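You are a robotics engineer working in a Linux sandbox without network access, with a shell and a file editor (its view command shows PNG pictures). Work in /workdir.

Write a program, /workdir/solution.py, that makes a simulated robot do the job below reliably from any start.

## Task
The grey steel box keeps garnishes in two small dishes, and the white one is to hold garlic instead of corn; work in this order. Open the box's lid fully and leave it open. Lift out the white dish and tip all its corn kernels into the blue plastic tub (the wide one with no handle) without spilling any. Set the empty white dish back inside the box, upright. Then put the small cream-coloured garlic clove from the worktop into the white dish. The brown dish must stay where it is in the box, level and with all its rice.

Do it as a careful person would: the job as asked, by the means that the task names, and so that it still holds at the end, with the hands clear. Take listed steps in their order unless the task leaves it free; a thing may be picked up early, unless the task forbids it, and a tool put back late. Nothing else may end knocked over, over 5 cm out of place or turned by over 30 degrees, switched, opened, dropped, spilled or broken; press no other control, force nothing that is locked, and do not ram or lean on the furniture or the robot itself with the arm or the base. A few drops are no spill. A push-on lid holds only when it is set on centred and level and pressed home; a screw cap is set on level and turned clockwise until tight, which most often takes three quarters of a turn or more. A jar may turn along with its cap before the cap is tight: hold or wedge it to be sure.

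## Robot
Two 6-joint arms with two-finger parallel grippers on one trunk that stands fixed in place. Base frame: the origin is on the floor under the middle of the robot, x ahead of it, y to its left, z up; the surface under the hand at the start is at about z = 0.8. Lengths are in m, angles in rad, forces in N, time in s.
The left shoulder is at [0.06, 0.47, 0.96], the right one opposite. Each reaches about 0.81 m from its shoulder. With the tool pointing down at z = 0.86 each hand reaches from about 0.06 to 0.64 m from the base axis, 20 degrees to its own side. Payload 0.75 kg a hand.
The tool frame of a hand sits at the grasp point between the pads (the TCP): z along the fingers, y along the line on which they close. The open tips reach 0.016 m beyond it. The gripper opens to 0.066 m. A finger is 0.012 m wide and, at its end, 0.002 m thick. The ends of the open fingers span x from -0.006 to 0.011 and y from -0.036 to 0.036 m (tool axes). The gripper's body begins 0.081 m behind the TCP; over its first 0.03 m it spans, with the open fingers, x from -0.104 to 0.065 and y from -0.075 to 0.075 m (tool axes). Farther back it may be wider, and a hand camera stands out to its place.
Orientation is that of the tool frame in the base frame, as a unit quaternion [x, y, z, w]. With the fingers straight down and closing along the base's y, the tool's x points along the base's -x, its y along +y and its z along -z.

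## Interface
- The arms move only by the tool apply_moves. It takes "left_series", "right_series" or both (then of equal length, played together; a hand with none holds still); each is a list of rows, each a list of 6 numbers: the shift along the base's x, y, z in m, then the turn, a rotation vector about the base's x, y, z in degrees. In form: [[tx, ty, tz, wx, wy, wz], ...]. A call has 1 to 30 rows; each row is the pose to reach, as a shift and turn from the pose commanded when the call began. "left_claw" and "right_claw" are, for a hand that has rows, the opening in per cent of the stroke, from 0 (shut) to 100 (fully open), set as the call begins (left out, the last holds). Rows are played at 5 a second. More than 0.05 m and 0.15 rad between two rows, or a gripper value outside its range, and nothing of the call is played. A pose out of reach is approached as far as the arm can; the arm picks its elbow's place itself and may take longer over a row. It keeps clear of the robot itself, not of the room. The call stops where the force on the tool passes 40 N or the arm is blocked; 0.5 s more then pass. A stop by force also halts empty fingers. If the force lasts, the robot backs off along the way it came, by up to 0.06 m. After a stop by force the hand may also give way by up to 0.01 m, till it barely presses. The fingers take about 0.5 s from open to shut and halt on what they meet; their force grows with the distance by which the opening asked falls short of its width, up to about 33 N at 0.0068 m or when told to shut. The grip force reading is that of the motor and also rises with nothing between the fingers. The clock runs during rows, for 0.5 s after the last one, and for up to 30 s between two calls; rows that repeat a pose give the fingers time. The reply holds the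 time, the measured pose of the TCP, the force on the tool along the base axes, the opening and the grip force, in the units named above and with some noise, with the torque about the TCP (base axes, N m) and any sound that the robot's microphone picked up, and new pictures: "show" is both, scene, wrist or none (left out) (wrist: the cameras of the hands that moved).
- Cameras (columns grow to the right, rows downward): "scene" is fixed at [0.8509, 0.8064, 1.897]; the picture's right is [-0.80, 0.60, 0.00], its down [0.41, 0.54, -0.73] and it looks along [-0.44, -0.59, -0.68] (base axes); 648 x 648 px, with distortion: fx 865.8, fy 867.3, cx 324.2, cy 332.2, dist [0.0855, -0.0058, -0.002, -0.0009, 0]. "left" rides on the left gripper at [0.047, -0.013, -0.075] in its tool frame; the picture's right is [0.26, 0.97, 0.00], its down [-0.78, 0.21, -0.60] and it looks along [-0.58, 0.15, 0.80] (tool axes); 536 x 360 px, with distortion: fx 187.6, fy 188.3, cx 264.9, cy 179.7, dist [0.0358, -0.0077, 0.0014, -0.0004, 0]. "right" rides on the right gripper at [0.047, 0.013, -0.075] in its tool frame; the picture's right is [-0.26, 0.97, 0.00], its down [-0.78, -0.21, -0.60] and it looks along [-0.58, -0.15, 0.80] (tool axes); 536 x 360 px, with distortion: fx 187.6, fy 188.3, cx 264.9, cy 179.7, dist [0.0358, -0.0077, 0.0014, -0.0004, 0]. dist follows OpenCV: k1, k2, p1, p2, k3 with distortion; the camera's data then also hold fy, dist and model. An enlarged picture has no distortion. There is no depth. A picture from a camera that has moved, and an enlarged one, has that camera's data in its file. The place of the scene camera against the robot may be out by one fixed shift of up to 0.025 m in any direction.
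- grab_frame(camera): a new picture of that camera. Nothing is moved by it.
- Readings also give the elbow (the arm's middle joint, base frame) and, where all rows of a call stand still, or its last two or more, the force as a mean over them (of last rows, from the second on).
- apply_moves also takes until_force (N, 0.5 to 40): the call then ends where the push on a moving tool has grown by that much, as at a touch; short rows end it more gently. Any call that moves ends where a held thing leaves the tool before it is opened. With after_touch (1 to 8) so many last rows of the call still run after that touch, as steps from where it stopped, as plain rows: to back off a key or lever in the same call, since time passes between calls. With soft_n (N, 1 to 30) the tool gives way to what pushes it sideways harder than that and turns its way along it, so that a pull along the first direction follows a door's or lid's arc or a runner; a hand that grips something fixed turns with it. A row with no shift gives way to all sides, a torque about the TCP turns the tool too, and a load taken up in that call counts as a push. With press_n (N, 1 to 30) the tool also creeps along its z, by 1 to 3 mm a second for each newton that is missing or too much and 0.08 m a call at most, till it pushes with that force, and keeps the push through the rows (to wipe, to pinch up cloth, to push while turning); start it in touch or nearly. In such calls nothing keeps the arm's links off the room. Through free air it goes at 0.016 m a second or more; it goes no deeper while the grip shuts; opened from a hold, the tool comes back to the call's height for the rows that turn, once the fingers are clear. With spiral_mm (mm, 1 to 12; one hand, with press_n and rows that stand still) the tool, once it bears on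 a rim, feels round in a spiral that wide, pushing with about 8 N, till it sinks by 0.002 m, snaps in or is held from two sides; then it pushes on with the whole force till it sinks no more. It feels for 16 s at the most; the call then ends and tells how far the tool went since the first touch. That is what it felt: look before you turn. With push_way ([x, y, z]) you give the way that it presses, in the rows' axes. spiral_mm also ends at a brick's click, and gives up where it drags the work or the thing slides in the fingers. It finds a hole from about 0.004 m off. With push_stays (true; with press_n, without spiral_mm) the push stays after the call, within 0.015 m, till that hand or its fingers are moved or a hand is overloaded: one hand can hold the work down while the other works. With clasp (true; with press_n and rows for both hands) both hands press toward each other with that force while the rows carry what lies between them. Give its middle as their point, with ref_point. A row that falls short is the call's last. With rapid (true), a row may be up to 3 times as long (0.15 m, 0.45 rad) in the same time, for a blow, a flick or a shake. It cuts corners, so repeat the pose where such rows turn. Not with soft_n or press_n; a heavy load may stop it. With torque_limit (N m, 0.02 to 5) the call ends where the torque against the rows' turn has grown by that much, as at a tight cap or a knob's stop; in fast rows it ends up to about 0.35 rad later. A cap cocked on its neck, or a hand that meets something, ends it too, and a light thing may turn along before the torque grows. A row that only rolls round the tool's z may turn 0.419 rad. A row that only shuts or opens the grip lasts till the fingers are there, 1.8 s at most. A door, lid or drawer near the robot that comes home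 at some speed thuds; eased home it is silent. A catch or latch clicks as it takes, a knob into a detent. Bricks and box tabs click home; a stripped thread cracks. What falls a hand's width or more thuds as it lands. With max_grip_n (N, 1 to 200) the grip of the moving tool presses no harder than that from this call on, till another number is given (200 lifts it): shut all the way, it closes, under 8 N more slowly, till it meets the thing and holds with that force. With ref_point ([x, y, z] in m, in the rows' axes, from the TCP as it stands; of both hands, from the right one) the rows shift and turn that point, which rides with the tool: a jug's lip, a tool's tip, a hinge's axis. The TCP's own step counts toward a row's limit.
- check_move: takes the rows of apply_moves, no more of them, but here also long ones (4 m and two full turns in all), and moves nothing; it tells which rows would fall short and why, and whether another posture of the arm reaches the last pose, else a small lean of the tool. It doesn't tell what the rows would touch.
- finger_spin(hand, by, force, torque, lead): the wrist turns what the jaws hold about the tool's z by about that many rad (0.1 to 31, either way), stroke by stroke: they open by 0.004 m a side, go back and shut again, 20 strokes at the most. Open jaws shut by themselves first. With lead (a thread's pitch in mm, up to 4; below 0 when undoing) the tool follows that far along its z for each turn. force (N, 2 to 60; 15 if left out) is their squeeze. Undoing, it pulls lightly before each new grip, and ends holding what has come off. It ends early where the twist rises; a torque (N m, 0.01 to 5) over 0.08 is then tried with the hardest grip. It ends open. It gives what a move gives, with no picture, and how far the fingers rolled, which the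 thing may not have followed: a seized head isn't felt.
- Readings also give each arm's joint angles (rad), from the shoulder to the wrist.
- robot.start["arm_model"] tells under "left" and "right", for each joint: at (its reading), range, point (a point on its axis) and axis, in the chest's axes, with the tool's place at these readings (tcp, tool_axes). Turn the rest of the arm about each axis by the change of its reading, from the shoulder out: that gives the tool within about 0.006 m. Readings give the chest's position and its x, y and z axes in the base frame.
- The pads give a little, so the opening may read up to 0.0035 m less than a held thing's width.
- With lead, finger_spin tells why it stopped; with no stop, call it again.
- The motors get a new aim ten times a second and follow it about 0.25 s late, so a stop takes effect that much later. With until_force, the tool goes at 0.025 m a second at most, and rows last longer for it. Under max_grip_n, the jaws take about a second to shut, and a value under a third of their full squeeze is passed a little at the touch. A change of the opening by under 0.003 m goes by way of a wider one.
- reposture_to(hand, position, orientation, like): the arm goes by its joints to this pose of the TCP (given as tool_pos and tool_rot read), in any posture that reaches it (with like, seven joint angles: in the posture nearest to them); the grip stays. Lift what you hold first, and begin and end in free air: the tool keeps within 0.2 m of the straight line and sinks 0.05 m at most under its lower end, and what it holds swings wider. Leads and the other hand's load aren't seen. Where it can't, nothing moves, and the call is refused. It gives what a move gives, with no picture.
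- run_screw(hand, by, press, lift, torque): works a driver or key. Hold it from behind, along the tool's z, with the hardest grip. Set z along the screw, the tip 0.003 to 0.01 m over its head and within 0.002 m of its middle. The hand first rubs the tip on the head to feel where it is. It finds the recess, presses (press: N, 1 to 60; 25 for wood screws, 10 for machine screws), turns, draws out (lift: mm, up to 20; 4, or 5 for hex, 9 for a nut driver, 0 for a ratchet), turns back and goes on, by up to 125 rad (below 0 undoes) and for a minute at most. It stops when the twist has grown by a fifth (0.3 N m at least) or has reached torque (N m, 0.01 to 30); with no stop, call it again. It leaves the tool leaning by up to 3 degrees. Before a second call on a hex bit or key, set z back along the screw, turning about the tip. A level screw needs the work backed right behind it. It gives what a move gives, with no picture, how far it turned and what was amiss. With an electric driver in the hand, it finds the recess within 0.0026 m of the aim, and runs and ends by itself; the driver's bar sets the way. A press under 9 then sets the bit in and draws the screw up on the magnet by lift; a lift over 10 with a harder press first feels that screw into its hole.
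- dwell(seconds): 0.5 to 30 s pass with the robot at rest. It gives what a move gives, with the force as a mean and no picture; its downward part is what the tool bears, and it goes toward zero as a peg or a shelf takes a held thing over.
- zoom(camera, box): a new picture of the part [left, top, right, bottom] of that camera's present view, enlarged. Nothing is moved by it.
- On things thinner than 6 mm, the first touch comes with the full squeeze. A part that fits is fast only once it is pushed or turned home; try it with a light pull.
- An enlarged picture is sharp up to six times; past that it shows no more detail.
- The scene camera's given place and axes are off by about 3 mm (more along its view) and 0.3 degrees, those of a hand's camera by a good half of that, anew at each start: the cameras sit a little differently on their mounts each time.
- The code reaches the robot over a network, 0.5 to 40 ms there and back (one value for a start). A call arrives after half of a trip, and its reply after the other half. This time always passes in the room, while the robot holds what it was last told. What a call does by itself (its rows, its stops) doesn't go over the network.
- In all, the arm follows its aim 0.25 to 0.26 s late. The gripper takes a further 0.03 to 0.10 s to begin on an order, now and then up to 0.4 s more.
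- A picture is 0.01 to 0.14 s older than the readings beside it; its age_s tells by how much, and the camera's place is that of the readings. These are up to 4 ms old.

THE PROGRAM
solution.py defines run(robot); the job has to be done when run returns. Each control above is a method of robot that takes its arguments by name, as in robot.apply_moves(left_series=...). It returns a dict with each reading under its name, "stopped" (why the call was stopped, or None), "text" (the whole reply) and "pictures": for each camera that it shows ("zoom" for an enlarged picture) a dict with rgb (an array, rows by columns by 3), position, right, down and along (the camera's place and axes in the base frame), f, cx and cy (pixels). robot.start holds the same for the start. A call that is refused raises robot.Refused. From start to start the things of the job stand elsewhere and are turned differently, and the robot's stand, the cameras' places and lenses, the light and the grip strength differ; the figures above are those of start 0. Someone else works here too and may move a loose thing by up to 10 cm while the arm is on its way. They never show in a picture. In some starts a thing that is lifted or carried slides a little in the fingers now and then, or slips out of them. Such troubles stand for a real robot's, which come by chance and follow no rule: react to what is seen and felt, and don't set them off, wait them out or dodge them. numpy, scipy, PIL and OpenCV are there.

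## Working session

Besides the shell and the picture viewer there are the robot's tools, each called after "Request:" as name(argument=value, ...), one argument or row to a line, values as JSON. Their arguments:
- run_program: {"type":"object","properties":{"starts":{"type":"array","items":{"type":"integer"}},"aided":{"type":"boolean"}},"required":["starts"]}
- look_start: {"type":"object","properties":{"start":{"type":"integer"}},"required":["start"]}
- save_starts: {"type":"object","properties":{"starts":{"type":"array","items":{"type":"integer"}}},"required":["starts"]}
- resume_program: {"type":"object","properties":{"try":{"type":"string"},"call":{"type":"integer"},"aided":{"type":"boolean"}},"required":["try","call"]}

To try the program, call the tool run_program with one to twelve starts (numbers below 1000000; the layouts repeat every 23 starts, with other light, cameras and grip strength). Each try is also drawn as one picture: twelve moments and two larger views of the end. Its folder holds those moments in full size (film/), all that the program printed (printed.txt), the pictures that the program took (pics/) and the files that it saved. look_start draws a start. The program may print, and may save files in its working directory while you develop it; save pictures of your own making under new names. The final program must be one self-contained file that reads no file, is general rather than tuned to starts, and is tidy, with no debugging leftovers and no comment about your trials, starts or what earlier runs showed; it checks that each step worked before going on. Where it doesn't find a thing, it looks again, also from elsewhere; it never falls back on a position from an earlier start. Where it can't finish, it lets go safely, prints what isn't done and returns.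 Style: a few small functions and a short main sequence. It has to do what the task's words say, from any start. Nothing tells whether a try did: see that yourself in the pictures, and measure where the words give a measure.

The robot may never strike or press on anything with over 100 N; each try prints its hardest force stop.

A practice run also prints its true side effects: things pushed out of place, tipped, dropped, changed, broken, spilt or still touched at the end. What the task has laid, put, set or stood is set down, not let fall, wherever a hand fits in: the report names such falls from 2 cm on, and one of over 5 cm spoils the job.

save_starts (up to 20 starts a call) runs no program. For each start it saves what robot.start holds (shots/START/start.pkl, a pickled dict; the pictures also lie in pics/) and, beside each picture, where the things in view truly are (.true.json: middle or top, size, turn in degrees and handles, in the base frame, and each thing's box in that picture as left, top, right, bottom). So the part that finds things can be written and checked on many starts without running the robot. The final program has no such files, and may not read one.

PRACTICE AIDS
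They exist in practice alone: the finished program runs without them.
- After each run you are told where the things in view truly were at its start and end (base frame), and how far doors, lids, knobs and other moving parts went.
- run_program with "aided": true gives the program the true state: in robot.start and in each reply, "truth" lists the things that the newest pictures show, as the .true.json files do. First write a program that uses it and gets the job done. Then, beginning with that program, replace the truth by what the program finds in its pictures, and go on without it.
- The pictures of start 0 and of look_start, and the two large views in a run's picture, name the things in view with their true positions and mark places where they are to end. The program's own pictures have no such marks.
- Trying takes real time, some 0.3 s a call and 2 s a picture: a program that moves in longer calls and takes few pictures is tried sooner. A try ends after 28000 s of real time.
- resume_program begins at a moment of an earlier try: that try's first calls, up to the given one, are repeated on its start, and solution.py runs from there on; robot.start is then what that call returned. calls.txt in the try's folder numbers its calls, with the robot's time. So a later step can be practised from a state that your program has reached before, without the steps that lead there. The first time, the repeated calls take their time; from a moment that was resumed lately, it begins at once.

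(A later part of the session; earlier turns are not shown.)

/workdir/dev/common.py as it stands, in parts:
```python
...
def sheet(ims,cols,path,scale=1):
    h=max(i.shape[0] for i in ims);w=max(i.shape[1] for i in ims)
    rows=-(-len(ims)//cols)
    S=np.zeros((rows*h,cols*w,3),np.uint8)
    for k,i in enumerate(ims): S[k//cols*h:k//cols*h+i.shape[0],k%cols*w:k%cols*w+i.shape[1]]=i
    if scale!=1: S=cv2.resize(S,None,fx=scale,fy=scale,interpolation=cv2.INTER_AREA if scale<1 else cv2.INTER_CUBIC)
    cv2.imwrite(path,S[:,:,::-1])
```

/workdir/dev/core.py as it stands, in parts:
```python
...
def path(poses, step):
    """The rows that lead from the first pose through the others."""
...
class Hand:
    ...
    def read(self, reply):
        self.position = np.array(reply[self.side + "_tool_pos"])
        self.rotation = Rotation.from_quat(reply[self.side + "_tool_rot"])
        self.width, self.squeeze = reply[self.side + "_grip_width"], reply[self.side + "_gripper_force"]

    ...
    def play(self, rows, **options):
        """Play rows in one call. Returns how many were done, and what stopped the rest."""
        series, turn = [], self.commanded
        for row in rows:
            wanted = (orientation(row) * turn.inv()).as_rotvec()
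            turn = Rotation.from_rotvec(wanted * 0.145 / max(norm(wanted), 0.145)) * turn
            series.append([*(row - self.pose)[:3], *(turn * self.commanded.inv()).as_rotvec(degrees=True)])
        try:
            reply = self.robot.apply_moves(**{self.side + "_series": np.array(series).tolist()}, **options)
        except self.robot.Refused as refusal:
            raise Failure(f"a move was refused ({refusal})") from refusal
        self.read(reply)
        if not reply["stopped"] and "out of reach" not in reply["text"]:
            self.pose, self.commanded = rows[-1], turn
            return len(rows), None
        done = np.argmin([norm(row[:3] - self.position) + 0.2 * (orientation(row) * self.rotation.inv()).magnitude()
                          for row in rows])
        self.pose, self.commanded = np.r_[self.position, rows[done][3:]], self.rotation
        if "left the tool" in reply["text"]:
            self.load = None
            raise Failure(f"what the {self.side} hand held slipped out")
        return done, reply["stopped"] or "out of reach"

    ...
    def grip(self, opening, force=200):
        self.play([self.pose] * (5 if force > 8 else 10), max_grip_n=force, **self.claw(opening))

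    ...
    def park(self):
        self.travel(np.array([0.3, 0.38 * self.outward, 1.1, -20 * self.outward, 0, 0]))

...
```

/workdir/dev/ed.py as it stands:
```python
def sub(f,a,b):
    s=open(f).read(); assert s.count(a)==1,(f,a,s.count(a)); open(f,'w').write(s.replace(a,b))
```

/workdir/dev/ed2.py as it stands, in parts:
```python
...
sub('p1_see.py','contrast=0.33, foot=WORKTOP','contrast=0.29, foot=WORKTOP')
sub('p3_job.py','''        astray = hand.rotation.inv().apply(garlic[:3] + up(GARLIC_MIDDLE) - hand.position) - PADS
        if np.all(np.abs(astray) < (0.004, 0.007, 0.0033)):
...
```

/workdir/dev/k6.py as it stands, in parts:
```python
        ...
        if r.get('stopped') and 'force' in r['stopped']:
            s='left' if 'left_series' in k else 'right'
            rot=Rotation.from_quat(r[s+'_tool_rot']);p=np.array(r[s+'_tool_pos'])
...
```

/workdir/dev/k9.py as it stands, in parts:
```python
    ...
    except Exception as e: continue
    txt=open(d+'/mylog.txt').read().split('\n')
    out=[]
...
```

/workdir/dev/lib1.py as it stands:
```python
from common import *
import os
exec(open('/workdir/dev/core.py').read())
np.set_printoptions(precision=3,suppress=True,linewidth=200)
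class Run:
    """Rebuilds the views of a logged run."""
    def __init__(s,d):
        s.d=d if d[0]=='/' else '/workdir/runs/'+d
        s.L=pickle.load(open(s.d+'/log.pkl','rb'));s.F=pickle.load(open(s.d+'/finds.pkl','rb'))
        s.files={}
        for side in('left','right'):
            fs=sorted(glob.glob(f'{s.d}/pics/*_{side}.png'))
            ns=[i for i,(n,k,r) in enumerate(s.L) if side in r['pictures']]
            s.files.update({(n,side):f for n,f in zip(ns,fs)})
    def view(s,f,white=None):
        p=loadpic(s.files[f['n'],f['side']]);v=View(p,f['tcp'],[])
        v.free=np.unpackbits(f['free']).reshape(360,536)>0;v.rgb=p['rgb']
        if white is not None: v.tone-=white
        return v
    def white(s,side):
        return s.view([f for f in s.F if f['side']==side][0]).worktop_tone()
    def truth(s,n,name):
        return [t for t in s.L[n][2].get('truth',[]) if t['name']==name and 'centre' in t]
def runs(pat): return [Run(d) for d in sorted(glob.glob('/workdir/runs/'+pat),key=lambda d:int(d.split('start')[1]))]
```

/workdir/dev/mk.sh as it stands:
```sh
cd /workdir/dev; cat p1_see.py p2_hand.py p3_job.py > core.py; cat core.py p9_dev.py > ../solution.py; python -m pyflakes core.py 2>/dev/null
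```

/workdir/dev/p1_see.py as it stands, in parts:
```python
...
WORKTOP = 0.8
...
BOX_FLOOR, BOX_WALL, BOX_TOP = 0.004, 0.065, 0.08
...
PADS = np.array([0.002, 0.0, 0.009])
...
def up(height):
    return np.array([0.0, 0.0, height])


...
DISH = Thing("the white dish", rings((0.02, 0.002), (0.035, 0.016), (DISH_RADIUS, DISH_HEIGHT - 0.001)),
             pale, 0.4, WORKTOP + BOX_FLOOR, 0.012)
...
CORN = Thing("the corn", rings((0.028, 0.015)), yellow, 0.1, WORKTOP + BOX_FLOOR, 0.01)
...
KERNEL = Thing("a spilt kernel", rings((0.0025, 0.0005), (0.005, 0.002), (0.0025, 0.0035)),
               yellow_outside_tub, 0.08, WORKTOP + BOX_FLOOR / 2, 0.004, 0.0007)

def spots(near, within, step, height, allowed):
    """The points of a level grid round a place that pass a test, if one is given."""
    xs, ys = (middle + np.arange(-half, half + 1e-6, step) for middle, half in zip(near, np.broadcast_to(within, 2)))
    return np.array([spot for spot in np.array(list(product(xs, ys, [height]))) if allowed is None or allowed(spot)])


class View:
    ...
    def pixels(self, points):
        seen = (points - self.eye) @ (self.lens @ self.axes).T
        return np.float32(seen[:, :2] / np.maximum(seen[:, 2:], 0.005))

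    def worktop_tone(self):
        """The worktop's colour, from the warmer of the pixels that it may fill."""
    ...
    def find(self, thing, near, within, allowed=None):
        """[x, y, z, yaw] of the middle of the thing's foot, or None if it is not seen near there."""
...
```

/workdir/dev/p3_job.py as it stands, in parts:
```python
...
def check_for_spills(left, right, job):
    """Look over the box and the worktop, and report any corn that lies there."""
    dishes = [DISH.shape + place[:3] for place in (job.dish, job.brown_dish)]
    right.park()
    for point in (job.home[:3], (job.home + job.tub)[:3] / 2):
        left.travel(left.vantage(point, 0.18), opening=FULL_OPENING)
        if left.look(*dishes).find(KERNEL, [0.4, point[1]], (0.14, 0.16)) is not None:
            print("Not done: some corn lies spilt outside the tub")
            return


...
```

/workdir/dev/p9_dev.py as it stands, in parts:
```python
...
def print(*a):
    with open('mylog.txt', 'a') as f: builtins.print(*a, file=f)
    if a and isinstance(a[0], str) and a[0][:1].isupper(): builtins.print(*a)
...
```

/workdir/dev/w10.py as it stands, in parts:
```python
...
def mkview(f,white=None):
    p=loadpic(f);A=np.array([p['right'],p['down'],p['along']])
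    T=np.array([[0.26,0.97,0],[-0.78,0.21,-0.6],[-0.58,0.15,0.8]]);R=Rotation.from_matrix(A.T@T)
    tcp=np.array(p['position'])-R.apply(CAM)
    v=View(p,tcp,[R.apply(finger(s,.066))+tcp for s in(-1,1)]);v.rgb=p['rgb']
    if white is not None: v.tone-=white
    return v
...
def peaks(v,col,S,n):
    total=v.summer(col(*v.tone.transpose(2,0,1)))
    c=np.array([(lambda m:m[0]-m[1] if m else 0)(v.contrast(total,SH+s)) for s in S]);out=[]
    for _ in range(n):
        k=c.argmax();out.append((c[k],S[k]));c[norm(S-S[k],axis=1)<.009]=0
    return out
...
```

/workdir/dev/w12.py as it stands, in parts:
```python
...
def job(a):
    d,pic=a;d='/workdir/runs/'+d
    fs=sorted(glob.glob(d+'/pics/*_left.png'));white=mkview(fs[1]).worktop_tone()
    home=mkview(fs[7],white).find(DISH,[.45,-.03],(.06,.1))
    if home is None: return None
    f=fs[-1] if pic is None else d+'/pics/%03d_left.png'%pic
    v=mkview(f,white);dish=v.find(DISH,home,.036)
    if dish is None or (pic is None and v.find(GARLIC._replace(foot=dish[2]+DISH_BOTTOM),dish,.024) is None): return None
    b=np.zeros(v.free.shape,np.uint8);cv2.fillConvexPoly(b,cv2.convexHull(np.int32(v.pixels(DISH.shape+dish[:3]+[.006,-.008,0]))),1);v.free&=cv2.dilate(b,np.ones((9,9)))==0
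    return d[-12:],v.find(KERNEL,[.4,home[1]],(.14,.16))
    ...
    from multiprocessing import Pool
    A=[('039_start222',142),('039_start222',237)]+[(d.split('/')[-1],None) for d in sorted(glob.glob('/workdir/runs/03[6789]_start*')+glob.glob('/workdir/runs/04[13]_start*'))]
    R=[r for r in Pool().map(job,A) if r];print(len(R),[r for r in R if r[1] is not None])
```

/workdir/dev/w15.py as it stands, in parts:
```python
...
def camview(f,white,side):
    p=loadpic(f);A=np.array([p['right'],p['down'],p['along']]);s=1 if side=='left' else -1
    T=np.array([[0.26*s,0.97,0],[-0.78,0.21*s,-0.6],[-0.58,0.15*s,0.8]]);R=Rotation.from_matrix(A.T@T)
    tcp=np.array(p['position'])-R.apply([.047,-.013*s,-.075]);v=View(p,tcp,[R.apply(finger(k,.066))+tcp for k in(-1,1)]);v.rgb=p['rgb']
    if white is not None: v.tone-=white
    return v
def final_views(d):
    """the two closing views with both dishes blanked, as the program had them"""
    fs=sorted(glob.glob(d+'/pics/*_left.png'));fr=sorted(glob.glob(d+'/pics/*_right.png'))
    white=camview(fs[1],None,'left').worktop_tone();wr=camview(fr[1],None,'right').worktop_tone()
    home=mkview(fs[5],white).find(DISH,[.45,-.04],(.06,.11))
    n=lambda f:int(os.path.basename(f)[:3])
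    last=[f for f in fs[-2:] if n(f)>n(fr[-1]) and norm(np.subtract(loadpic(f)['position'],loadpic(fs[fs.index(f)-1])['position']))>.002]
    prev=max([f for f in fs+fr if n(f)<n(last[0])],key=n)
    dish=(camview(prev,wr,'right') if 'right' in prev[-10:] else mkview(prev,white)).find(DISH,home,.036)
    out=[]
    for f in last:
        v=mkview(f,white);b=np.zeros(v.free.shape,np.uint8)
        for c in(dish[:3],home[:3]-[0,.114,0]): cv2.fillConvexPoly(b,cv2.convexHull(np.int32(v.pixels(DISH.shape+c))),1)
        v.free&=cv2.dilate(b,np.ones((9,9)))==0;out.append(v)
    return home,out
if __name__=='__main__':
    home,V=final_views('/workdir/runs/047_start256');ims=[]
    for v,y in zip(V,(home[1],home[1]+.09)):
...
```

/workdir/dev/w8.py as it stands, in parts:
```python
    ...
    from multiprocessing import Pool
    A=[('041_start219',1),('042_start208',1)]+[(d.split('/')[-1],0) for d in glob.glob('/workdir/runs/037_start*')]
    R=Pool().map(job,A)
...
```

View /tmp/a.png

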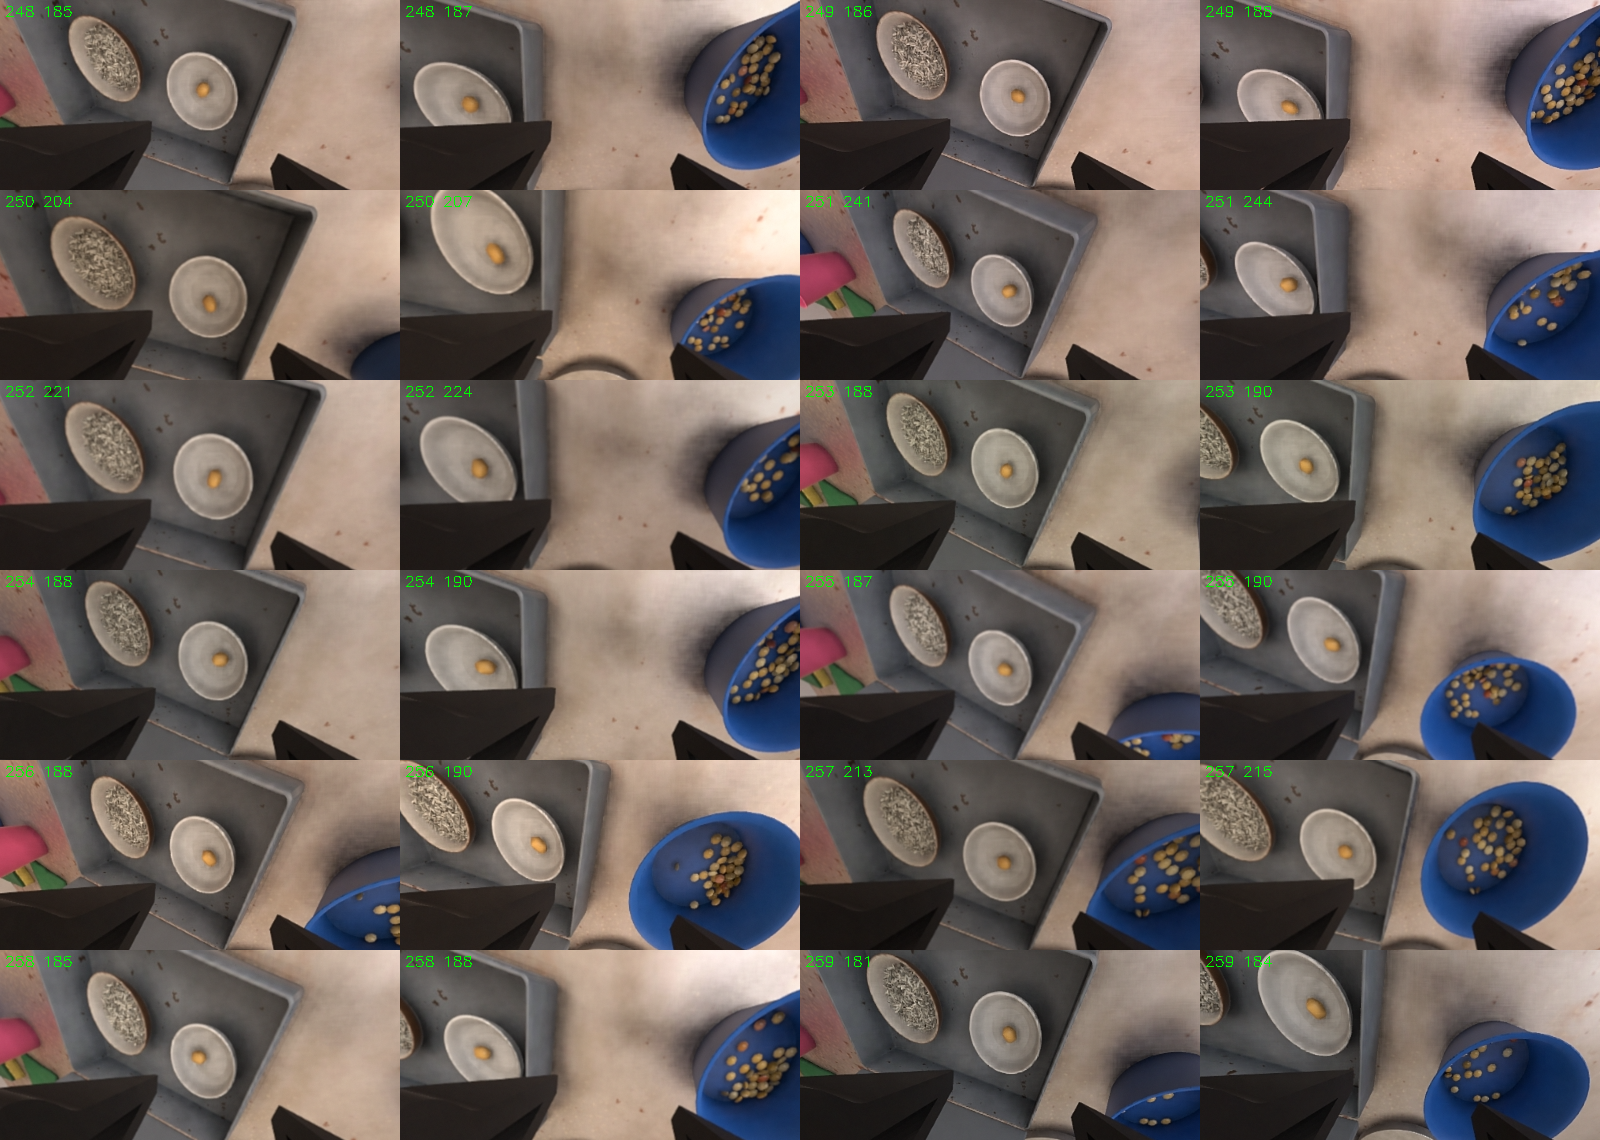

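View /tmp/b.png

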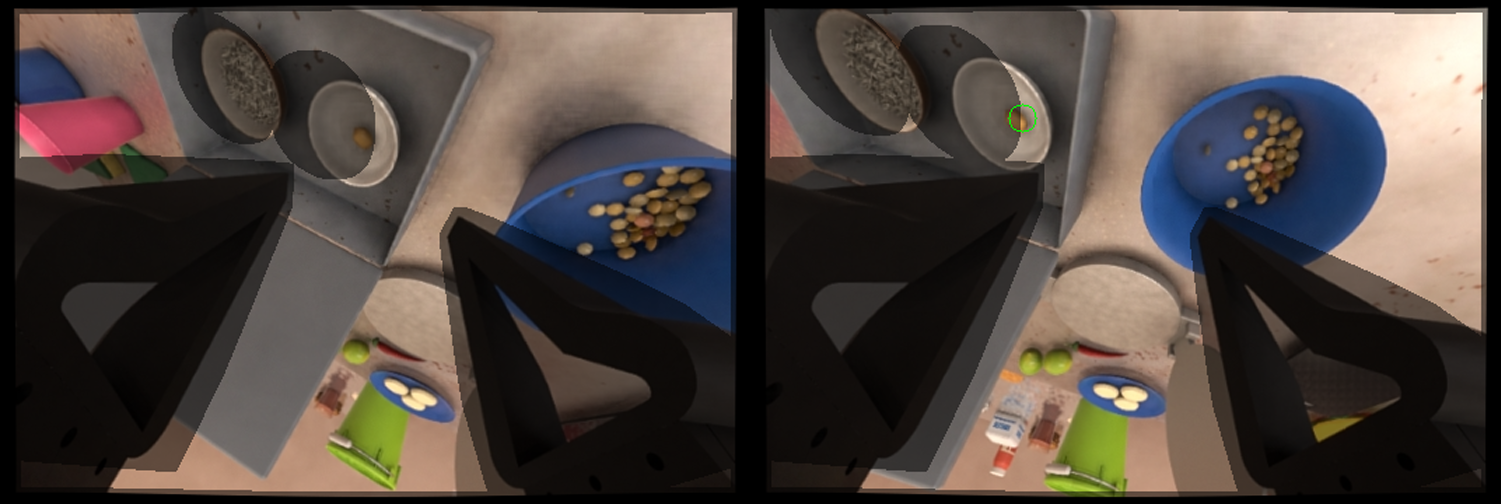

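```bash
cd /workdir/dev && python - <<'EOF'
from ed import sub
sub('p3_job.py','for place in (job.dish, job.brown_dish)]\n    right.park()','for place in (job.home, job.brown_dish)]\n    right.park()')
EOF
cat > w16.py <<'EOF'
from w15 import *
def job(a):
    d,pics=a;d='/workdir/runs/'+d
    fs=sorted(glob.glob(d+'/pics/*_left.png'));fr=sorted(glob.glob(d+'/pics/*_right.png'));n=lambda f:int(os.path.basename(f)[:3])
    white=camview(fs[1],None,'left').worktop_tone()
    v=mkview(fs[4],white);corn=v.find(CORN,[.44,-.06],(.06,.12));home=v.find(DISH,corn,.036)
    last=[d+'/pics/%03d_left.png'%p for p in pics] if pics else [f for f in fs[-2:] if n(f)>n(fr[-1])]
    out=[]
    for k,f in enumerate(last):
        v=mkview(f,white);b=np.zeros(v.free.shape,np.uint8)
        for c in(home[:3],home[:3]-[0,.114,0]): cv2.fillConvexPoly(b,cv2.convexHull(np.int32(v.pixels(DISH.shape+c))),1)
        v.free&=cv2.dilate(b,np.ones((9,9)))==0;near=[.4,home[1]+.13*k]
        c,s=peaks(v,yellow_outside_tub,spots(near,(.14,.16),.004,.802,None),1)[0]
        im=cv2.undistort(v.rgb,v.lens,np.array([0.0358,-0.0077,0.0014,-0.0004,0]));im[~v.free]//=2;cv2.circle(im,tuple(np.int32(v.pixels(s[None])[0])),10,(0,255,0),1)
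        out.append((round(float(c),3),d[-3:],k,v.find(KERNEL,near,(.14,.16)) is not None,im[:170,30:330]))
    return out
if __name__=='__main__':
    from multiprocessing import Pool
    A=[('039_start222',[237])]+[(d.split('/')[-1],None) for d in sorted(glob.glob('/workdir/runs/04[57]_start*'))]
    R=[x for r in Pool().map(job,A) for x in r];R.sort(key=lambda x:-x[0]);print(len(R),[x[:4] for x in R[:10]])
    sheet([x[4] for x in R],7,'/tmp/a.png',.75)
EOF
time python w16.py
```

```text
48 [(0.217, '222', 0, True), (0.053, '256', 0, False), (0.048, '258', 0, False), (0.041, '254', 0, False), (0.032, '247', 0, False), (0.013, '245', 0, False), (0.01, '240', 1, False), (0.01, '244', 0, False), (0.01, '252', 0, False), (0.01, '253', 1, False)]
real	2m56.004s
user	5m36.150s
sys	0m1.331s
```

View /tmp/a.png

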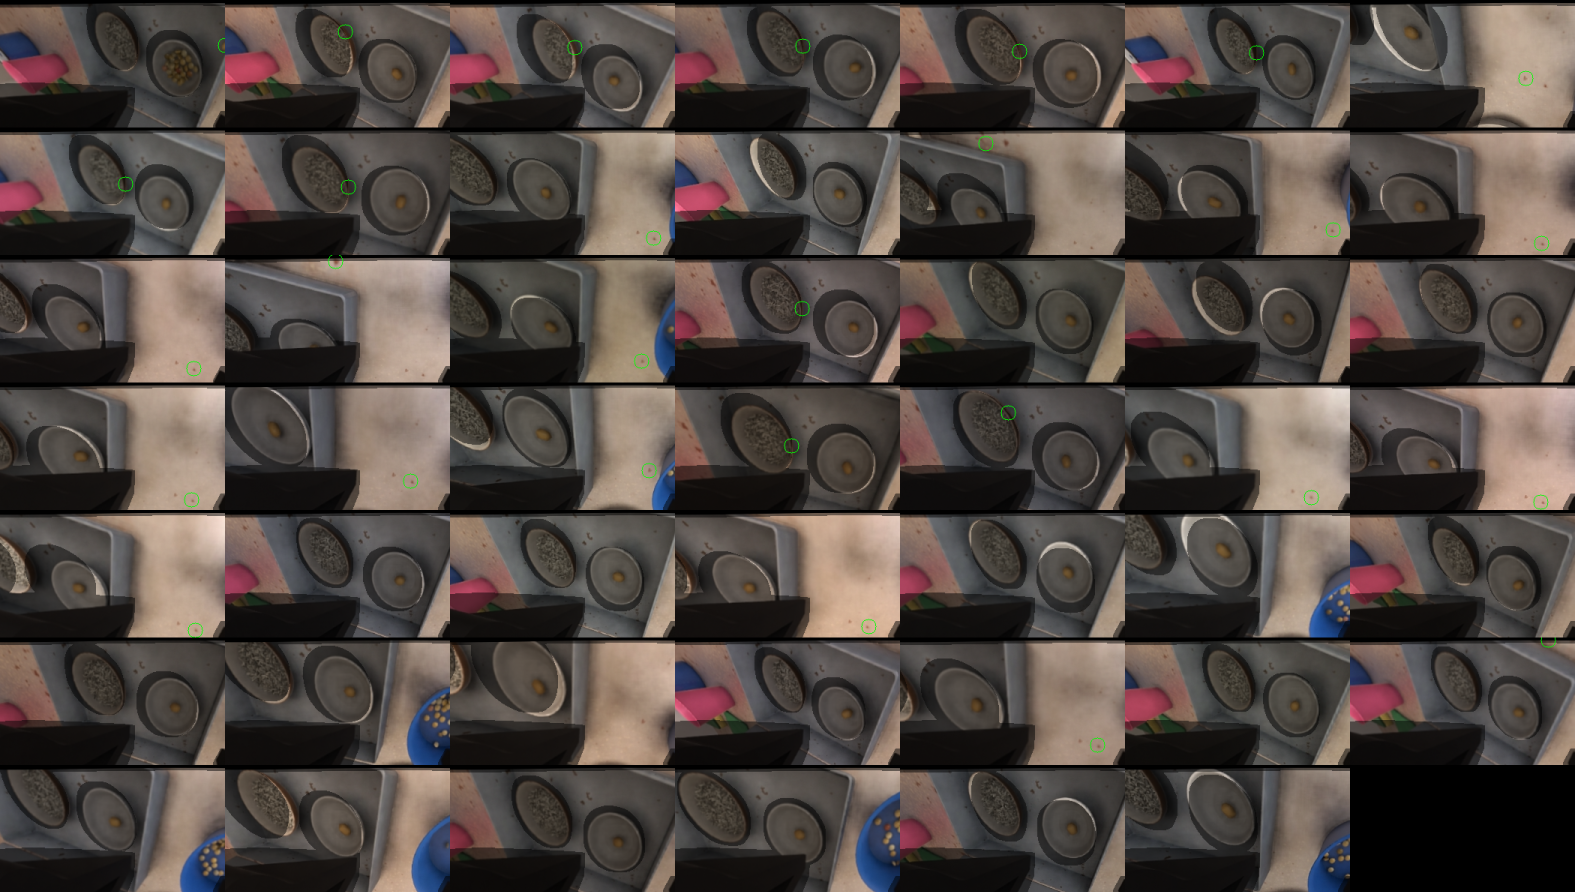

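```bash
cd /workdir/dev && python - <<'EOF'
from ed import sub
sub('p1_see.py','yellow_outside_tub, 0.08, WORKTOP + BOX_FLOOR / 2','yellow_outside_tub, 0.1, WORKTOP + BOX_FLOOR / 2')
EOF
sh mk.sh
```

```text
(no output)
```

Request:
run_program(
  starts=[252,256],
  aided=true,
)

```text
start 252: the program ran to its end; ended at 221 s after 154 calls; force stops 0; side effects: none; picture: runs/048_start252/film.png
truly, at the start (base frame, m): cash box lid middle [0.429, -0.07, 0.873], turned to -0.0 degrees (shut 0.0, open 100.0); plastic tub middle [0.372, 0.29, 0.845], turned -180.0 degrees; garlic clove middle [0.257, 0.211, 0.807], turned -158.0 degrees; cash box hook middle [0.331, -0.081, 0.834], turned to 80.0 degrees (shut 0.0, open 80.0); cash box middle [0.43, -0.07, 0.832], turned -90.0 degrees; press lever middle [0.65, -0.05, 0.997], turned to 115.0 degrees (shut -14.0, open 115.0)
truly, at the end (base frame, m): cash box lid middle [0.542, -0.068, 0.953], turned to 100.0 degrees (shut 0.0, open 100.0); dip dish middle [0.423, -0.009, 0.819], turned -87.0 degrees; plastic tub middle [0.372, 0.29, 0.845], turned -180.0 degrees; cash box top [0.429, -0.069, 0.804], turned -89.0 degrees; garlic clove middle [0.42, -0.006, 0.819], turned 128.0 degrees; dip dish middle [0.43, -0.129, 0.819], turned -89.0 degrees; plastic cup middle [0.57, -0.4, 0.854], turned -90.0 degrees; press plate middle [0.647, 0.265, 0.933], turned to 105.0 degrees (shut 0.0, open 105.0); cash box hook middle [0.33, -0.081, 0.834], turned to 80.0 degrees (shut 0.0, open 80.0); cash box middle [0.429, -0.069, 0.832], turned -89.0 degrees; kitchen scale middle [0.63, 0.47, 0.809], turned -90.0 degrees
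truly, parts that move: cash box lid turns from 0 (shut) to 100 (open) degrees: -0 at the start, -0 to 100 on the way, 100 at the end; cash box hook turns from 0 (shut) to 80 (open) degrees: 80 at the start, 80 to 80 on the way, 80 at the end; press lever turns from -14 (shut) to 115 (open) degrees: 115 at the start, 115 to 115 on the way, 115 at the end; press plate turns from 0 (shut) to 105 (open) degrees: 105 at the start, 105 to 105 on the way, 105 at the end; kitchen scale tare button slides from 0 (shut) to 2 (open) mm: -0 at the start, -0 to -0 on the way, -0 at the end

start 256: the program ran to its end; ended at 951 s after 871 calls; force stops 0; side effects: none; picture: runs/048_start256/film.png
truly, at the start (base frame, m): cash box lid middle [0.429, -0.12, 0.873], turned to -0.0 degrees (shut 0.0, open 100.0); plastic tub middle [0.401, 0.122, 0.845], turned 169.0 degrees; garlic clove middle [0.301, -0.049, 0.807], turned 120.0 degrees; cash box hook middle [0.331, -0.131, 0.834], turned to 80.0 degrees (shut 0.0, open 80.0); cash box middle [0.43, -0.12, 0.832], turned -90.0 degrees; press lever middle [0.65, -0.1, 0.997], turned to 115.0 degrees (shut -14.0, open 115.0); kitchen scale tare button middle [0.544, 0.365, 0.819], slid to -0.0 (shut 0.0, open 0.002)
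truly, at the end (base frame, m): cash box lid middle [0.544, -0.121, 0.953], turned to 100.0 degrees (shut 0.0, open 100.0); dip dish middle [0.419, -0.068, 0.819], turned -90.0 degrees; plastic tub middle [0.401, 0.122, 0.845], turned 169.0 degrees; cash box top [0.431, -0.121, 0.804], turned -90.0 degrees; garlic clove middle [0.43, -0.065, 0.818], turned 72.0 degrees; dip dish middle [0.431, -0.181, 0.819], turned -90.0 degrees; cash box hook middle [0.332, -0.131, 0.834], turned to 80.0 degrees (shut 0.0, open 80.0); plastic cup middle [0.57, -0.45, 0.854], turned -90.0 degrees; cash box middle [0.431, -0.121, 0.832], turned -90.0 degrees; press plate middle [0.647, 0.215, 0.933], turned to 105.0 degrees (shut 0.0, open 105.0); enamel mug middle [0.57, -0.59, 0.84], turned -70.0 degrees; kitchen scale middle [0.63, 0.42, 0.809], turned -90.0 degrees
truly, parts that move: cash box lid turns from 0 (shut) to 100 (open) degrees: -0 at the start, -0 to 100 on the way, 100 at the end; cash box hook turns from 0 (shut) to 80 (open) degrees: 80 at the start, 80 to 80 on the way, 80 at the end; press lever turns from -14 (shut) to 115 (open) degrees: 115 at the start, 115 to 115 on the way, 115 at the end; kitchen scale tare button slides from 0 (shut) to 2 (open) mm: -0 at the start, -0 to -0 on the way, -0 at the end; press plate turns from 0 (shut) to 105 (open) degrees: 105 at the start, 105 to 105 on the way, 105 at the end
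Trouble: the garlic is no longer where it was
Trouble: the fingers did not get round the garlic
Trouble: the fingers did not get round the garlic
Trouble: the fingers did not get round the garlic
Trouble: the fingers did not get round the garlic
Trouble: the fingers did not get round the garlic
Trouble: the fingers did not get round the garlic
```

```bash
cd /workdir/dev && cp core.py ../solution.py; cd ../runs/048_start256 && awk '/Trouble: the garlic is no/{f=1} f' mylog.txt | grep -E "see .* the garlic|best|grip 0 |Trouble|glide" | cut -c1-210 > /tmp/l.txt; head -44 /tmp/l.txt; echo ...; grep -E "best|Trouble" /tmp/l.txt | cut -c1-150; cd /workdir/dev; python - <<'EOF'
from lib1 import *
r=Run('048_start256')
F=[f for f in r.F if f['thing']=='the garlic']
print([ (i,t['centre']) for i,(n,k,q) in enumerate(r.L) for t in q.get('truth',[]) if t['name']=='garlic clove' and 'centre' in t][::14])
ims=[]
for f in F[7:25]:
    a=cv2.imread(r.d+'/v%03d.jpg'%f['n'])[:210,110:410,::-1].copy();cv2.putText(a,str(f['n'])+f['side'][0],(4,16),0,.5,(0,255,0),1);ims.append(a)
sheet(ims,6,'/tmp/a.png')
EOF
```

```text
Trouble: the garlic is no longer where it was
  see 114 l the garlic None vs truth None None
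  see 116 l the garlic [ 0.3398  0.0596  0.8    -0.2197] vs truth [ 4.8 22.6  3. ] [0.0, 0.34, 0.04]
  see 118 l the garlic [ 0.3412  0.0558  0.7999 -1.4794] vs truth [ 6.2 18.8  2.9] [0.0, 0.37, 0.04]
best the garlic 47.0 ['right', array([-0.004, -0.   ,  0.015,  1.837, 40.   ,  0.   ]), array([ -0.   ,   0.001,   0.022,  48.087,  10.   , -15.   ])]
  see 122 r the garlic [0.3307 0.0307 0.7999 0.7358] vs truth [-4.3 -6.3  2.9] [0.0, 0.38, 0.05]
  see 125 r the garlic [ 0.344   0.0276  0.7999 -0.224 ] vs truth [ 9.  -9.4  2.9] [0.0, 0.37, 0.05]
133 r glide [0.3077 0.0264 0.8534] err [-0.7 -1.1  0.1] w 0.0361 [[-2,-1,-3 0,-3,-2 -1,1,1 0,1,1 0,2,1 0,2,3 0,0,0 0,-1,0]]
  see 134 r the garlic [ 0.3434  0.0298  0.7999 -2.9649] vs truth [ 8.4 -7.2  2.9] [0.0, 0.39, 0.04]
140 r glide [0.3211 0.0291 0.8365] err [-0.1  0.2 -1.1] w 0.0361 [[0,-4,-4 0,1,0 0,2,3 0,2,2 1,1,0 0,0,-1]]
  see 141 r the garlic [ 0.3427  0.0299  0.7998 -3.2229] vs truth [ 7.7 -7.1  2.8] [0.0, 0.36, 0.02]
145 r glide [0.3385 0.0297 0.8049] err [ 1.3  4.7 17.6] w 0.0361 [[-1,-5,-4 1,2,4 1,3,5 -2,-4,-10]]
  see 146 r the garlic [ 0.3361  0.0312  0.8023 -0.2854] vs truth [ 1.1 -5.8  5.3] [0.0, 0.34, 0.01]
  see 149 r the garlic [ 0.3406  0.0284  0.8049 -0.5335] vs truth [ 5.6 -8.6  7.9] [0.0, 0.36, 0.03]
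155 r glide [0.3013 0.0255 0.8584] err [-1.7 -1.5 -0.9] w 0.0361 [[-1,1,0 0,0,-1 0,0,0 0,-1,0 -1,-2,-2 -1,-2,-2]]
  see 156 r the garlic [ 0.3418  0.0297  0.8047 -1.0749] vs truth [ 6.8 -7.3  7.7] [0.0, 0.37, 0.03]
161 r glide [0.3166 0.0273 0.8414] err [-0.5  0.2  0.5] w 0.0361 [[0,0,0 0,0,0 0,0,0 0,0,0 0,0,0]]
  see 162 r the garlic [ 0.3396  0.0303  0.8043 -1.9243] vs truth [ 4.6 -6.7  7.3] [0.0, 0.36, 0.01]
168 r glide [0.3323 0.0285 0.8095] err [ 1.   3.5 14.2] w 0.036 [[-1,-1,-2 0,0,1 1,1,2 1,2,3 1,2,3 -3,-4,-8]]
  see 169 r the garlic [ 0.3355  0.031   0.8031 -0.1708] vs truth [ 0.5 -6.   6.1] [0.0, 0.31, 0.01]
  see 172 r the garlic [ 0.3395  0.0286  0.8059 -0.7983] vs truth [ 4.5 -8.4  8.9] [0.0, 0.36, 0.03]
179 r glide [0.2991 0.0252 0.8593] err [0.6 0.8 0.8] w 0.036 [[-2,0,0 0,-1,-1 0,-3,-2 0,0,-1 0,1,0 0,0,0 1,1,1]]
  see 180 r the garlic [ 0.342   0.0295  0.8056 -2.2075] vs truth [ 7.  -7.5  8.6] [0.0, 0.37, 0.03]
186 r glide [0.3158 0.0265 0.8422] err [0.4 1.6 1.4] w 0.036 [[-1,-1,-1 0,-1,0 1,0,1 0,1,0 0,1,1 0,2,1]]
  see 187 r the garlic [ 0.3388  0.0307  0.8052 -1.7507] vs truth [ 3.8 -6.3  8.2] [0.0, 0.35, 0.01]
193 r glide [0.3305 0.0282 0.8103] err [ 2.1  4.1 11.5] w 0.0357 [[-2,-4,-3 -1,0,0 1,1,1 1,2,3 1,3,3 -2,-3,-9]]
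  see 194 r the garlic [ 0.3394  0.0305  0.802  -1.8967] vs truth [ 4.4 -6.5  5. ] [0.0, 0.33, 0.01]
  see 197 r the garlic [ 0.3415  0.0294  0.8042 -3.4569] vs truth [ 6.5 -7.6  7.2] [0.0, 0.36, 0.03]
205 r glide [0.3024 0.0249 0.8577] err [1.4 3.1 4.3] w 0.036 [[-3,-2,-2 0,-2,-3 1,0,-1 0,0,0 0,1,0 0,1,2 1,2,2 -1,-2,-5]]
  see 206 r the garlic [ 0.3415  0.0299  0.8041 -3.9352] vs truth [ 6.5 -7.1  7.1] [0.0, 0.37, 0.03]
211 r glide [0.3165 0.0259 0.8407] err [0.1 0.3 0.6] w 0.036 [[-1,3,5 0,0,0 1,-1,-1 0,-3,-2 1,0,0]]
  see 212 r the garlic [ 0.3396  0.0309  0.8037 -1.82  ] vs truth [ 4.6 -6.1  6.7] [0.0, 0.35, 0.01]
218 r glide [0.3325 0.0275 0.8089] err [ 1.2  2.1 13. ] w 0.0361 [[0,0,-1 0,1,1 1,1,1 1,2,4 1,2,4 -2,-5,-9]]
  see 219 r the garlic [0.338  0.031  0.802  0.0767] vs truth [ 3. -6.  5.] [0.0, 0.33, 0.01]
Trouble: the fingers did not get round the garlic
  see 225 l the garlic None vs truth None None
  see 227 l the garlic [ 0.3411  0.0585  0.8    -0.4307] vs truth [ 6.1 21.5  3. ] [0.0, 0.35, 0.04]
  see 229 l the garlic [ 0.3414  0.0554  0.7999 -2.1651] vs truth [ 6.4 18.4  2.9] [0.0, 0.38, 0.04]
best the garlic 46.7 ['right', array([-0.004, -0.   ,  0.015,  1.797, 40.   ,  0.   ]), array([ -0.   ,   0.001,   0.022,  48.109,  10.   , -15.   ])]
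  see 233 r the garlic [ 0.3316  0.0315  0.7999 -3.4786] vs truth [-3.4 -5.5  2.9] [0.0, 0.37, 0.05]
  see 236 r the garlic [ 0.3427  0.0283  0.7999 -4.533 ] vs truth [ 7.7 -8.7  2.9] [0.0, 0.37, 0.05]
243 r glide [0.3063 0.0272 0.8534] err [-0.7 -0.4 -0.8] w 0.0357 [[-2,0,-2 -1,-1,0 0,-3,-4 1,0,1 -1,0,0 0,0,0 0,0,-1]]
  see 244 r the garlic [ 0.3444  0.0294  0.7999 -3.7124] vs truth [ 9.4 -7.6  2.9] [0.0, 0.38, 0.04]
249 r glide [0.3221 0.0287 0.8365] err [-0.1 -0.6 -0.2] w 0.0357 [[0,1,0 0,1,-1 1,0,1 -1,0,0 0,-1,-1]]
...
Trouble: the garlic is no longer where it was
best the garlic 47.0 ['right', array([-0.004, -0.   ,  0.015,  1.837, 40.   ,  0.   ]), array([ -0.   ,   0.001,   0.022,  48.087,  10.   , -15.   ])]
Trouble: the fingers did not get round the garlic
best the garlic 46.7 ['right', array([-0.004, -0.   ,  0.015,  1.797, 40.   ,  0.   ]), array([ -0.   ,   0.001,   0.022,  48.109,  10.   , -15.   ])]
Trouble: the fingers did not get round the garlic
best the garlic 46.0 ['right', array([-0.004, -0.   ,  0.015,  1.809, 40.   ,  0.   ]), array([ -0.   ,   0.001,   0.022,  48.126,  10.   , -15.   ])]
Trouble: the fingers did not get round the garlic
best the garlic 45.3 ['right', array([-0.004, -0.   ,  0.015,  1.749, 40.   ,  0.   ]), array([ -0.   ,   0.001,   0.022,  48.076,  10.   , -15.   ])]
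Trouble: the fingers did not get round the garlic
best the garlic 47.0 ['right', array([-0.004, -0.   ,  0.015,  1.833, 40.   ,  0.   ]), array([ -0.   ,   0.001,   0.022,  48.032,  10.   , -15.   ])]
Trouble: the fingers did not get round the garlic
best the garlic 45.4 ['right', array([-0.004, -0.   ,  0.015,  1.8  , 40.   ,  0.   ]), array([ -0.   ,   0.001,   0.022,  48.043,  10.   , -15.   ])]
Trouble: the fingers did not get round the garlic
best the garlic 47.0 ['right', array([-0.004, -0.   ,  0.015,  1.856, 40.   ,  0.   ]), array([ -0.   ,   0.001,   0.022,  48.065,  10.   , -15.   ])]
[(0, [0.301, -0.049, 0.807]), (14, [0.301, -0.049, 0.807]), (28, [0.301, -0.049, 0.807]), (42, [0.301, -0.049, 0.807]), (56, [0.301, -0.049, 0.807]), (70, [0.301, -0.049, 0.807]), (84, [0.301, -0.049, 0.807]), (98, [0.301, -0.049, 0.807]), (112, [0.335, 0.037, 0.807]), (126, [0.335, 0.037, 0.807]), (140, [0.335, 0.037, 0.807]), (154, [0.335, 0.037, 0.807]), (168, [0.335, 0.037, 0.807]), (182, [0.335, 0.037, 0.807]), (196, [0.335, 0.037, 0.807]), (210, [0.335, 0.037, 0.807]), (224, [0.335, 0.037, 0.807]), (238, [0.335, 0.037, 0.807]), (252, [0.335, 0.037, 0.807]), (266, [0.335, 0.037, 0.807]), (280, [0.335, 0.037, 0.807]), (294, [0.335, 0.037, 0.807]), (308, [0.335, 0.037, 0.807]), (322, [0.335, 0.037, 0.807]), (336, [0.335, 0.037, 0.807]), (350, [0.335, 0.037, 0.807]), (364, [0.335, 0.037, 0.807]), (378, [0.335, 0.037, 0.807]), (392, [0.335, 0.037, 0.807]), (406, [0.335, 0.037, 0.807]), (420, [0.335, 0.037, 0.807]), (434, [0.335, 0.037, 0.807]), (448, [0.335, 0.037, 0.807]), (462, [0.335, 0.037, 0.807]), (476, [0.335, 0.037, 0.807]), (490, [0.335, 0.037, 0.807]), (504, [0.335, 0.037, 0.807]), (518, [0.335, 0.037, 0.807]), (532, [0.335, 0.037, 0.807]), (546, [0.335, 0.037, 0.807]),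 (560, [0.335, 0.037, 0.807]), (574, [0.335, 0.037, 0.807]), (588, [0.335, 0.037, 0.807]), (602, [0.335, 0.037, 0.807]), (616, [0.335, 0.037, 0.807]), (630, [0.335, 0.037, 0.807]), (644, [0.335, 0.037, 0.807]), (658, [0.335, 0.037, 0.807]), (672, [0.335, 0.037, 0.807]), (686, [0.335, 0.037, 0.807]), (700, [0.335, 0.037, 0.807]), (714, [0.335, 0.037, 0.807]), (728, [0.335, 0.037, 0.807]), (742, [0.335, 0.037, 0.807]), (756, [0.335, 0.037, 0.807]), (770, [0.335, 0.037, 0.807]), (784, [0.335, 0.037, 0.807]), (798, [0.335, 0.037, 0.807]), (812, [0.335, 0.037, 0.807]), (826, [0.335, 0.037, 0.807]), (840, [0.419, -0.064, 0.9]), (854, [0.429, -0.066, 0.82]), (868, [0.43, -0.065, 0.818])]
```

View /tmp/a.png

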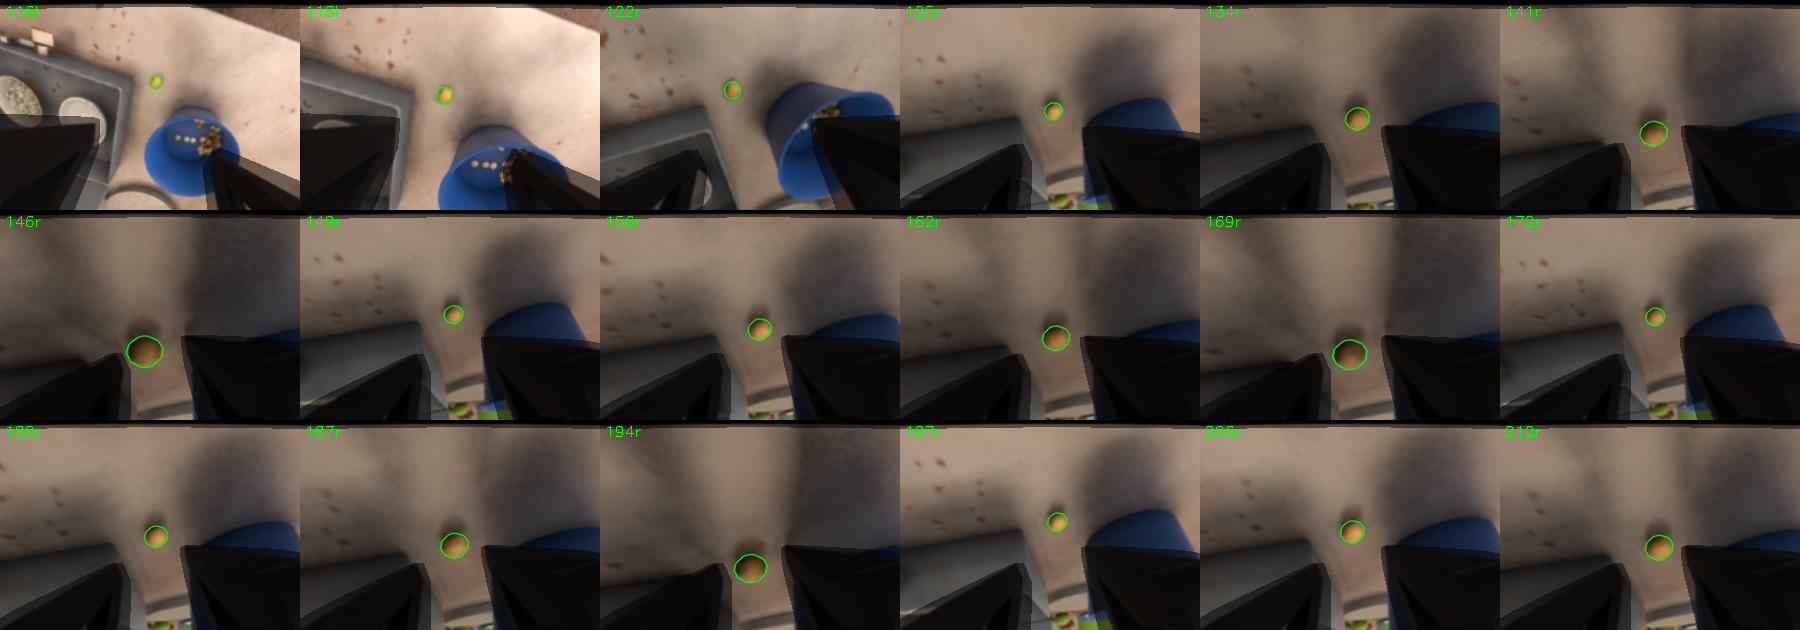

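```bash
cd /workdir/dev && cat > g9.py <<'EOF'
from lib1 import *
rows=[]
for d in sorted(glob.glob('/workdir/runs/0[2-4]*_start*')):
    if not os.path.exists(d+'/finds.pkl') or '044_' in d: continue
    try: r=Run(d)
    except Exception: continue
    for i,(n,k,q) in enumerate(r.L):
        if n=='apply_moves' and k.get('max_grip_n')==7:
            side='left' if 'left_series' in k else 'right'
            f=[f for f in r.F if f['n']==i-1 and f['thing']=='the garlic' and f['r'] is not None]
            if not f: continue
            p=r.L[i-2][2];R=Rotation.from_quat(p[side+'_tool_rot']);a=R.inv().apply(f[0]['r'][:3]+up(.007)-p[side+'_tool_pos']-R.apply(PADS))*1000
            nx=[x[2] for x in r.L[i+1:i+3] if x[0]=='apply_moves']
            t0=[t['centre'] for x in r.L[:i] for t in x[2].get('truth',[]) if t['name']=='garlic clove' and 'centre' in t]
            t1=[t['centre'] for x in r.L[i+1:i+14] for t in x[2].get('truth',[]) if t['name']=='garlic clove' and 'centre' in t]
            ok=q[side+'_grip_width']>.008 and nx and nx[0][side+'_grip_width']>.008 and 'left the tool' not in nx[0]['text']
            rows.append((d[-12:],round(np.degrees(np.arccos(-R.apply([0,0,1])[2]))),a,bool(ok),q[side+'_grip_width'],round(norm(np.subtract(t1[-1],t0[-1]))*1000) if t0 and t1 else None))
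print(len(rows),sum(r[3] for r in rows))
for r in sorted(rows,key=lambda r:-max(abs(r[2][0])/4,abs(r[2][1])/7,abs(r[2][2])/3.3)):
    m=max(abs(r[2][0])/4,abs(r[2][1])/7,abs(r[2][2])/3.3)
    if m>.9 or not r[3]: print(r[0],r[1],r[2].round(1),round(m,2),r[3],r[4],'' if r[3] else r[5])
# how many approaches each pick took, by lean
import collections;C=collections.defaultdict(list)
for d in sorted(glob.glob('/workdir/runs/04[0-8]_start*')+glob.glob('/workdir/runs/037_start*')):
    if not os.path.exists(d+'/mylog.txt') or '044_' in d: continue
    for part in open(d+'/mylog.txt').read().split('best the garlic')[1:]:
        lean=float(part.split('array([')[1].split(',')[4]);part=part.split('Trouble')[0].split('grip 0 ')[0]
        C[lean].append(part.count('glide')//3)
print({k:v for k,v in sorted(C.items())})
EOF
python g9.py
```

```text
85 68
035_start127 30 [-1.6  0.6  9.9] 3.0 False 0.0 0
035_start127 31 [1.9 2.9 6.6] 2.0 False 0.0002 11
035_start127 19 [-1.1  0.1  6.2] 1.87 False 0.0001 14
035_start145 29 [2.1 1.2 6. ] 1.81 False 0.0002 18
035_start125 1 [ 1.7 -3.2  5.3] 1.61 False 0.0002 6
035_start131 19 [-2.4  3.9  4.8] 1.44 True 0.0159 
035_start136 9 [-1.6 -0.9  4.5] 1.36 True 0.015 
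035_start127 30 [ 1.1 -1.3  4.3] 1.3 False 0.0 10
035_start125 10 [2.  6.4 4.3] 1.29 True 0.0122 
037_start147 20 [-3.9 -2.   4.2] 1.26 False 0.0 11
035_start127 30 [ 3.7 -0.2  4. ] 1.22 False 0.0 9
037_start144 20 [-2.6  0.2  4. ] 1.21 False 0.0173 4
035_start127 2 [ 0.2 -5.   3.7] 1.11 False 0.0166 3
035_start128 1 [-2.9  0.6  3.6] 1.09 False 0.0141 12
035_start145 30 [ 0.3 -0.2  3.3] 1.01 True 0.0149 
035_start137 2 [-0.1  2.7  3.2] 0.98 True 0.0133 
042_start208 20 [ 3.9 -1.3  0.8] 0.97 True 0.0172 
035_start129 10 [0.9 1.1 3.2] 0.97 True 0.017 
029_start121 10 [ 3.9 -1.1  1.3] 0.97 False 0.0151 16
029_start115 11 [-0.5 -0.8  3.2] 0.96 True 0.0172 
035_start132 1 [-3.7 -0.5  1.5] 0.93 True 0.0148 
029_start122 30 [3.6 1.9 1.4] 0.91 True 0.0151 
048_start256 40 [3.4 1.4 3. ] 0.9 True 0.0134 
037_start143 10 [ 2.5 -2.2  2.2] 0.68 False 0.018 2
036_start145 30 [1.8 1.3 1.7] 0.51 False 0.0121 12
042_start214 21 [ 0.5 -0.6  1.6] 0.47 False 0.0234 9
029_start114 11 [ 1.2 -0.5  1.1] 0.33 False 0.0244 4
022_start103 1 [0.3 0.2 0.4] 0.12 False 0.0001 17
{0.0: [1, 1, 1, 1, 1, 1, 1, 1, 0, 1], 10.0: [0, 1, 1, 1, 1, 0], 20.0: [1, 1, 1, 3, 1, 1, 0, 1, 1, 1, 1, 1, 1, 1, 4, 1, 1], 30.0: [2, 4, 4], 40.0: [4, 4, 4, 4, 4, 4, 2]}
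```

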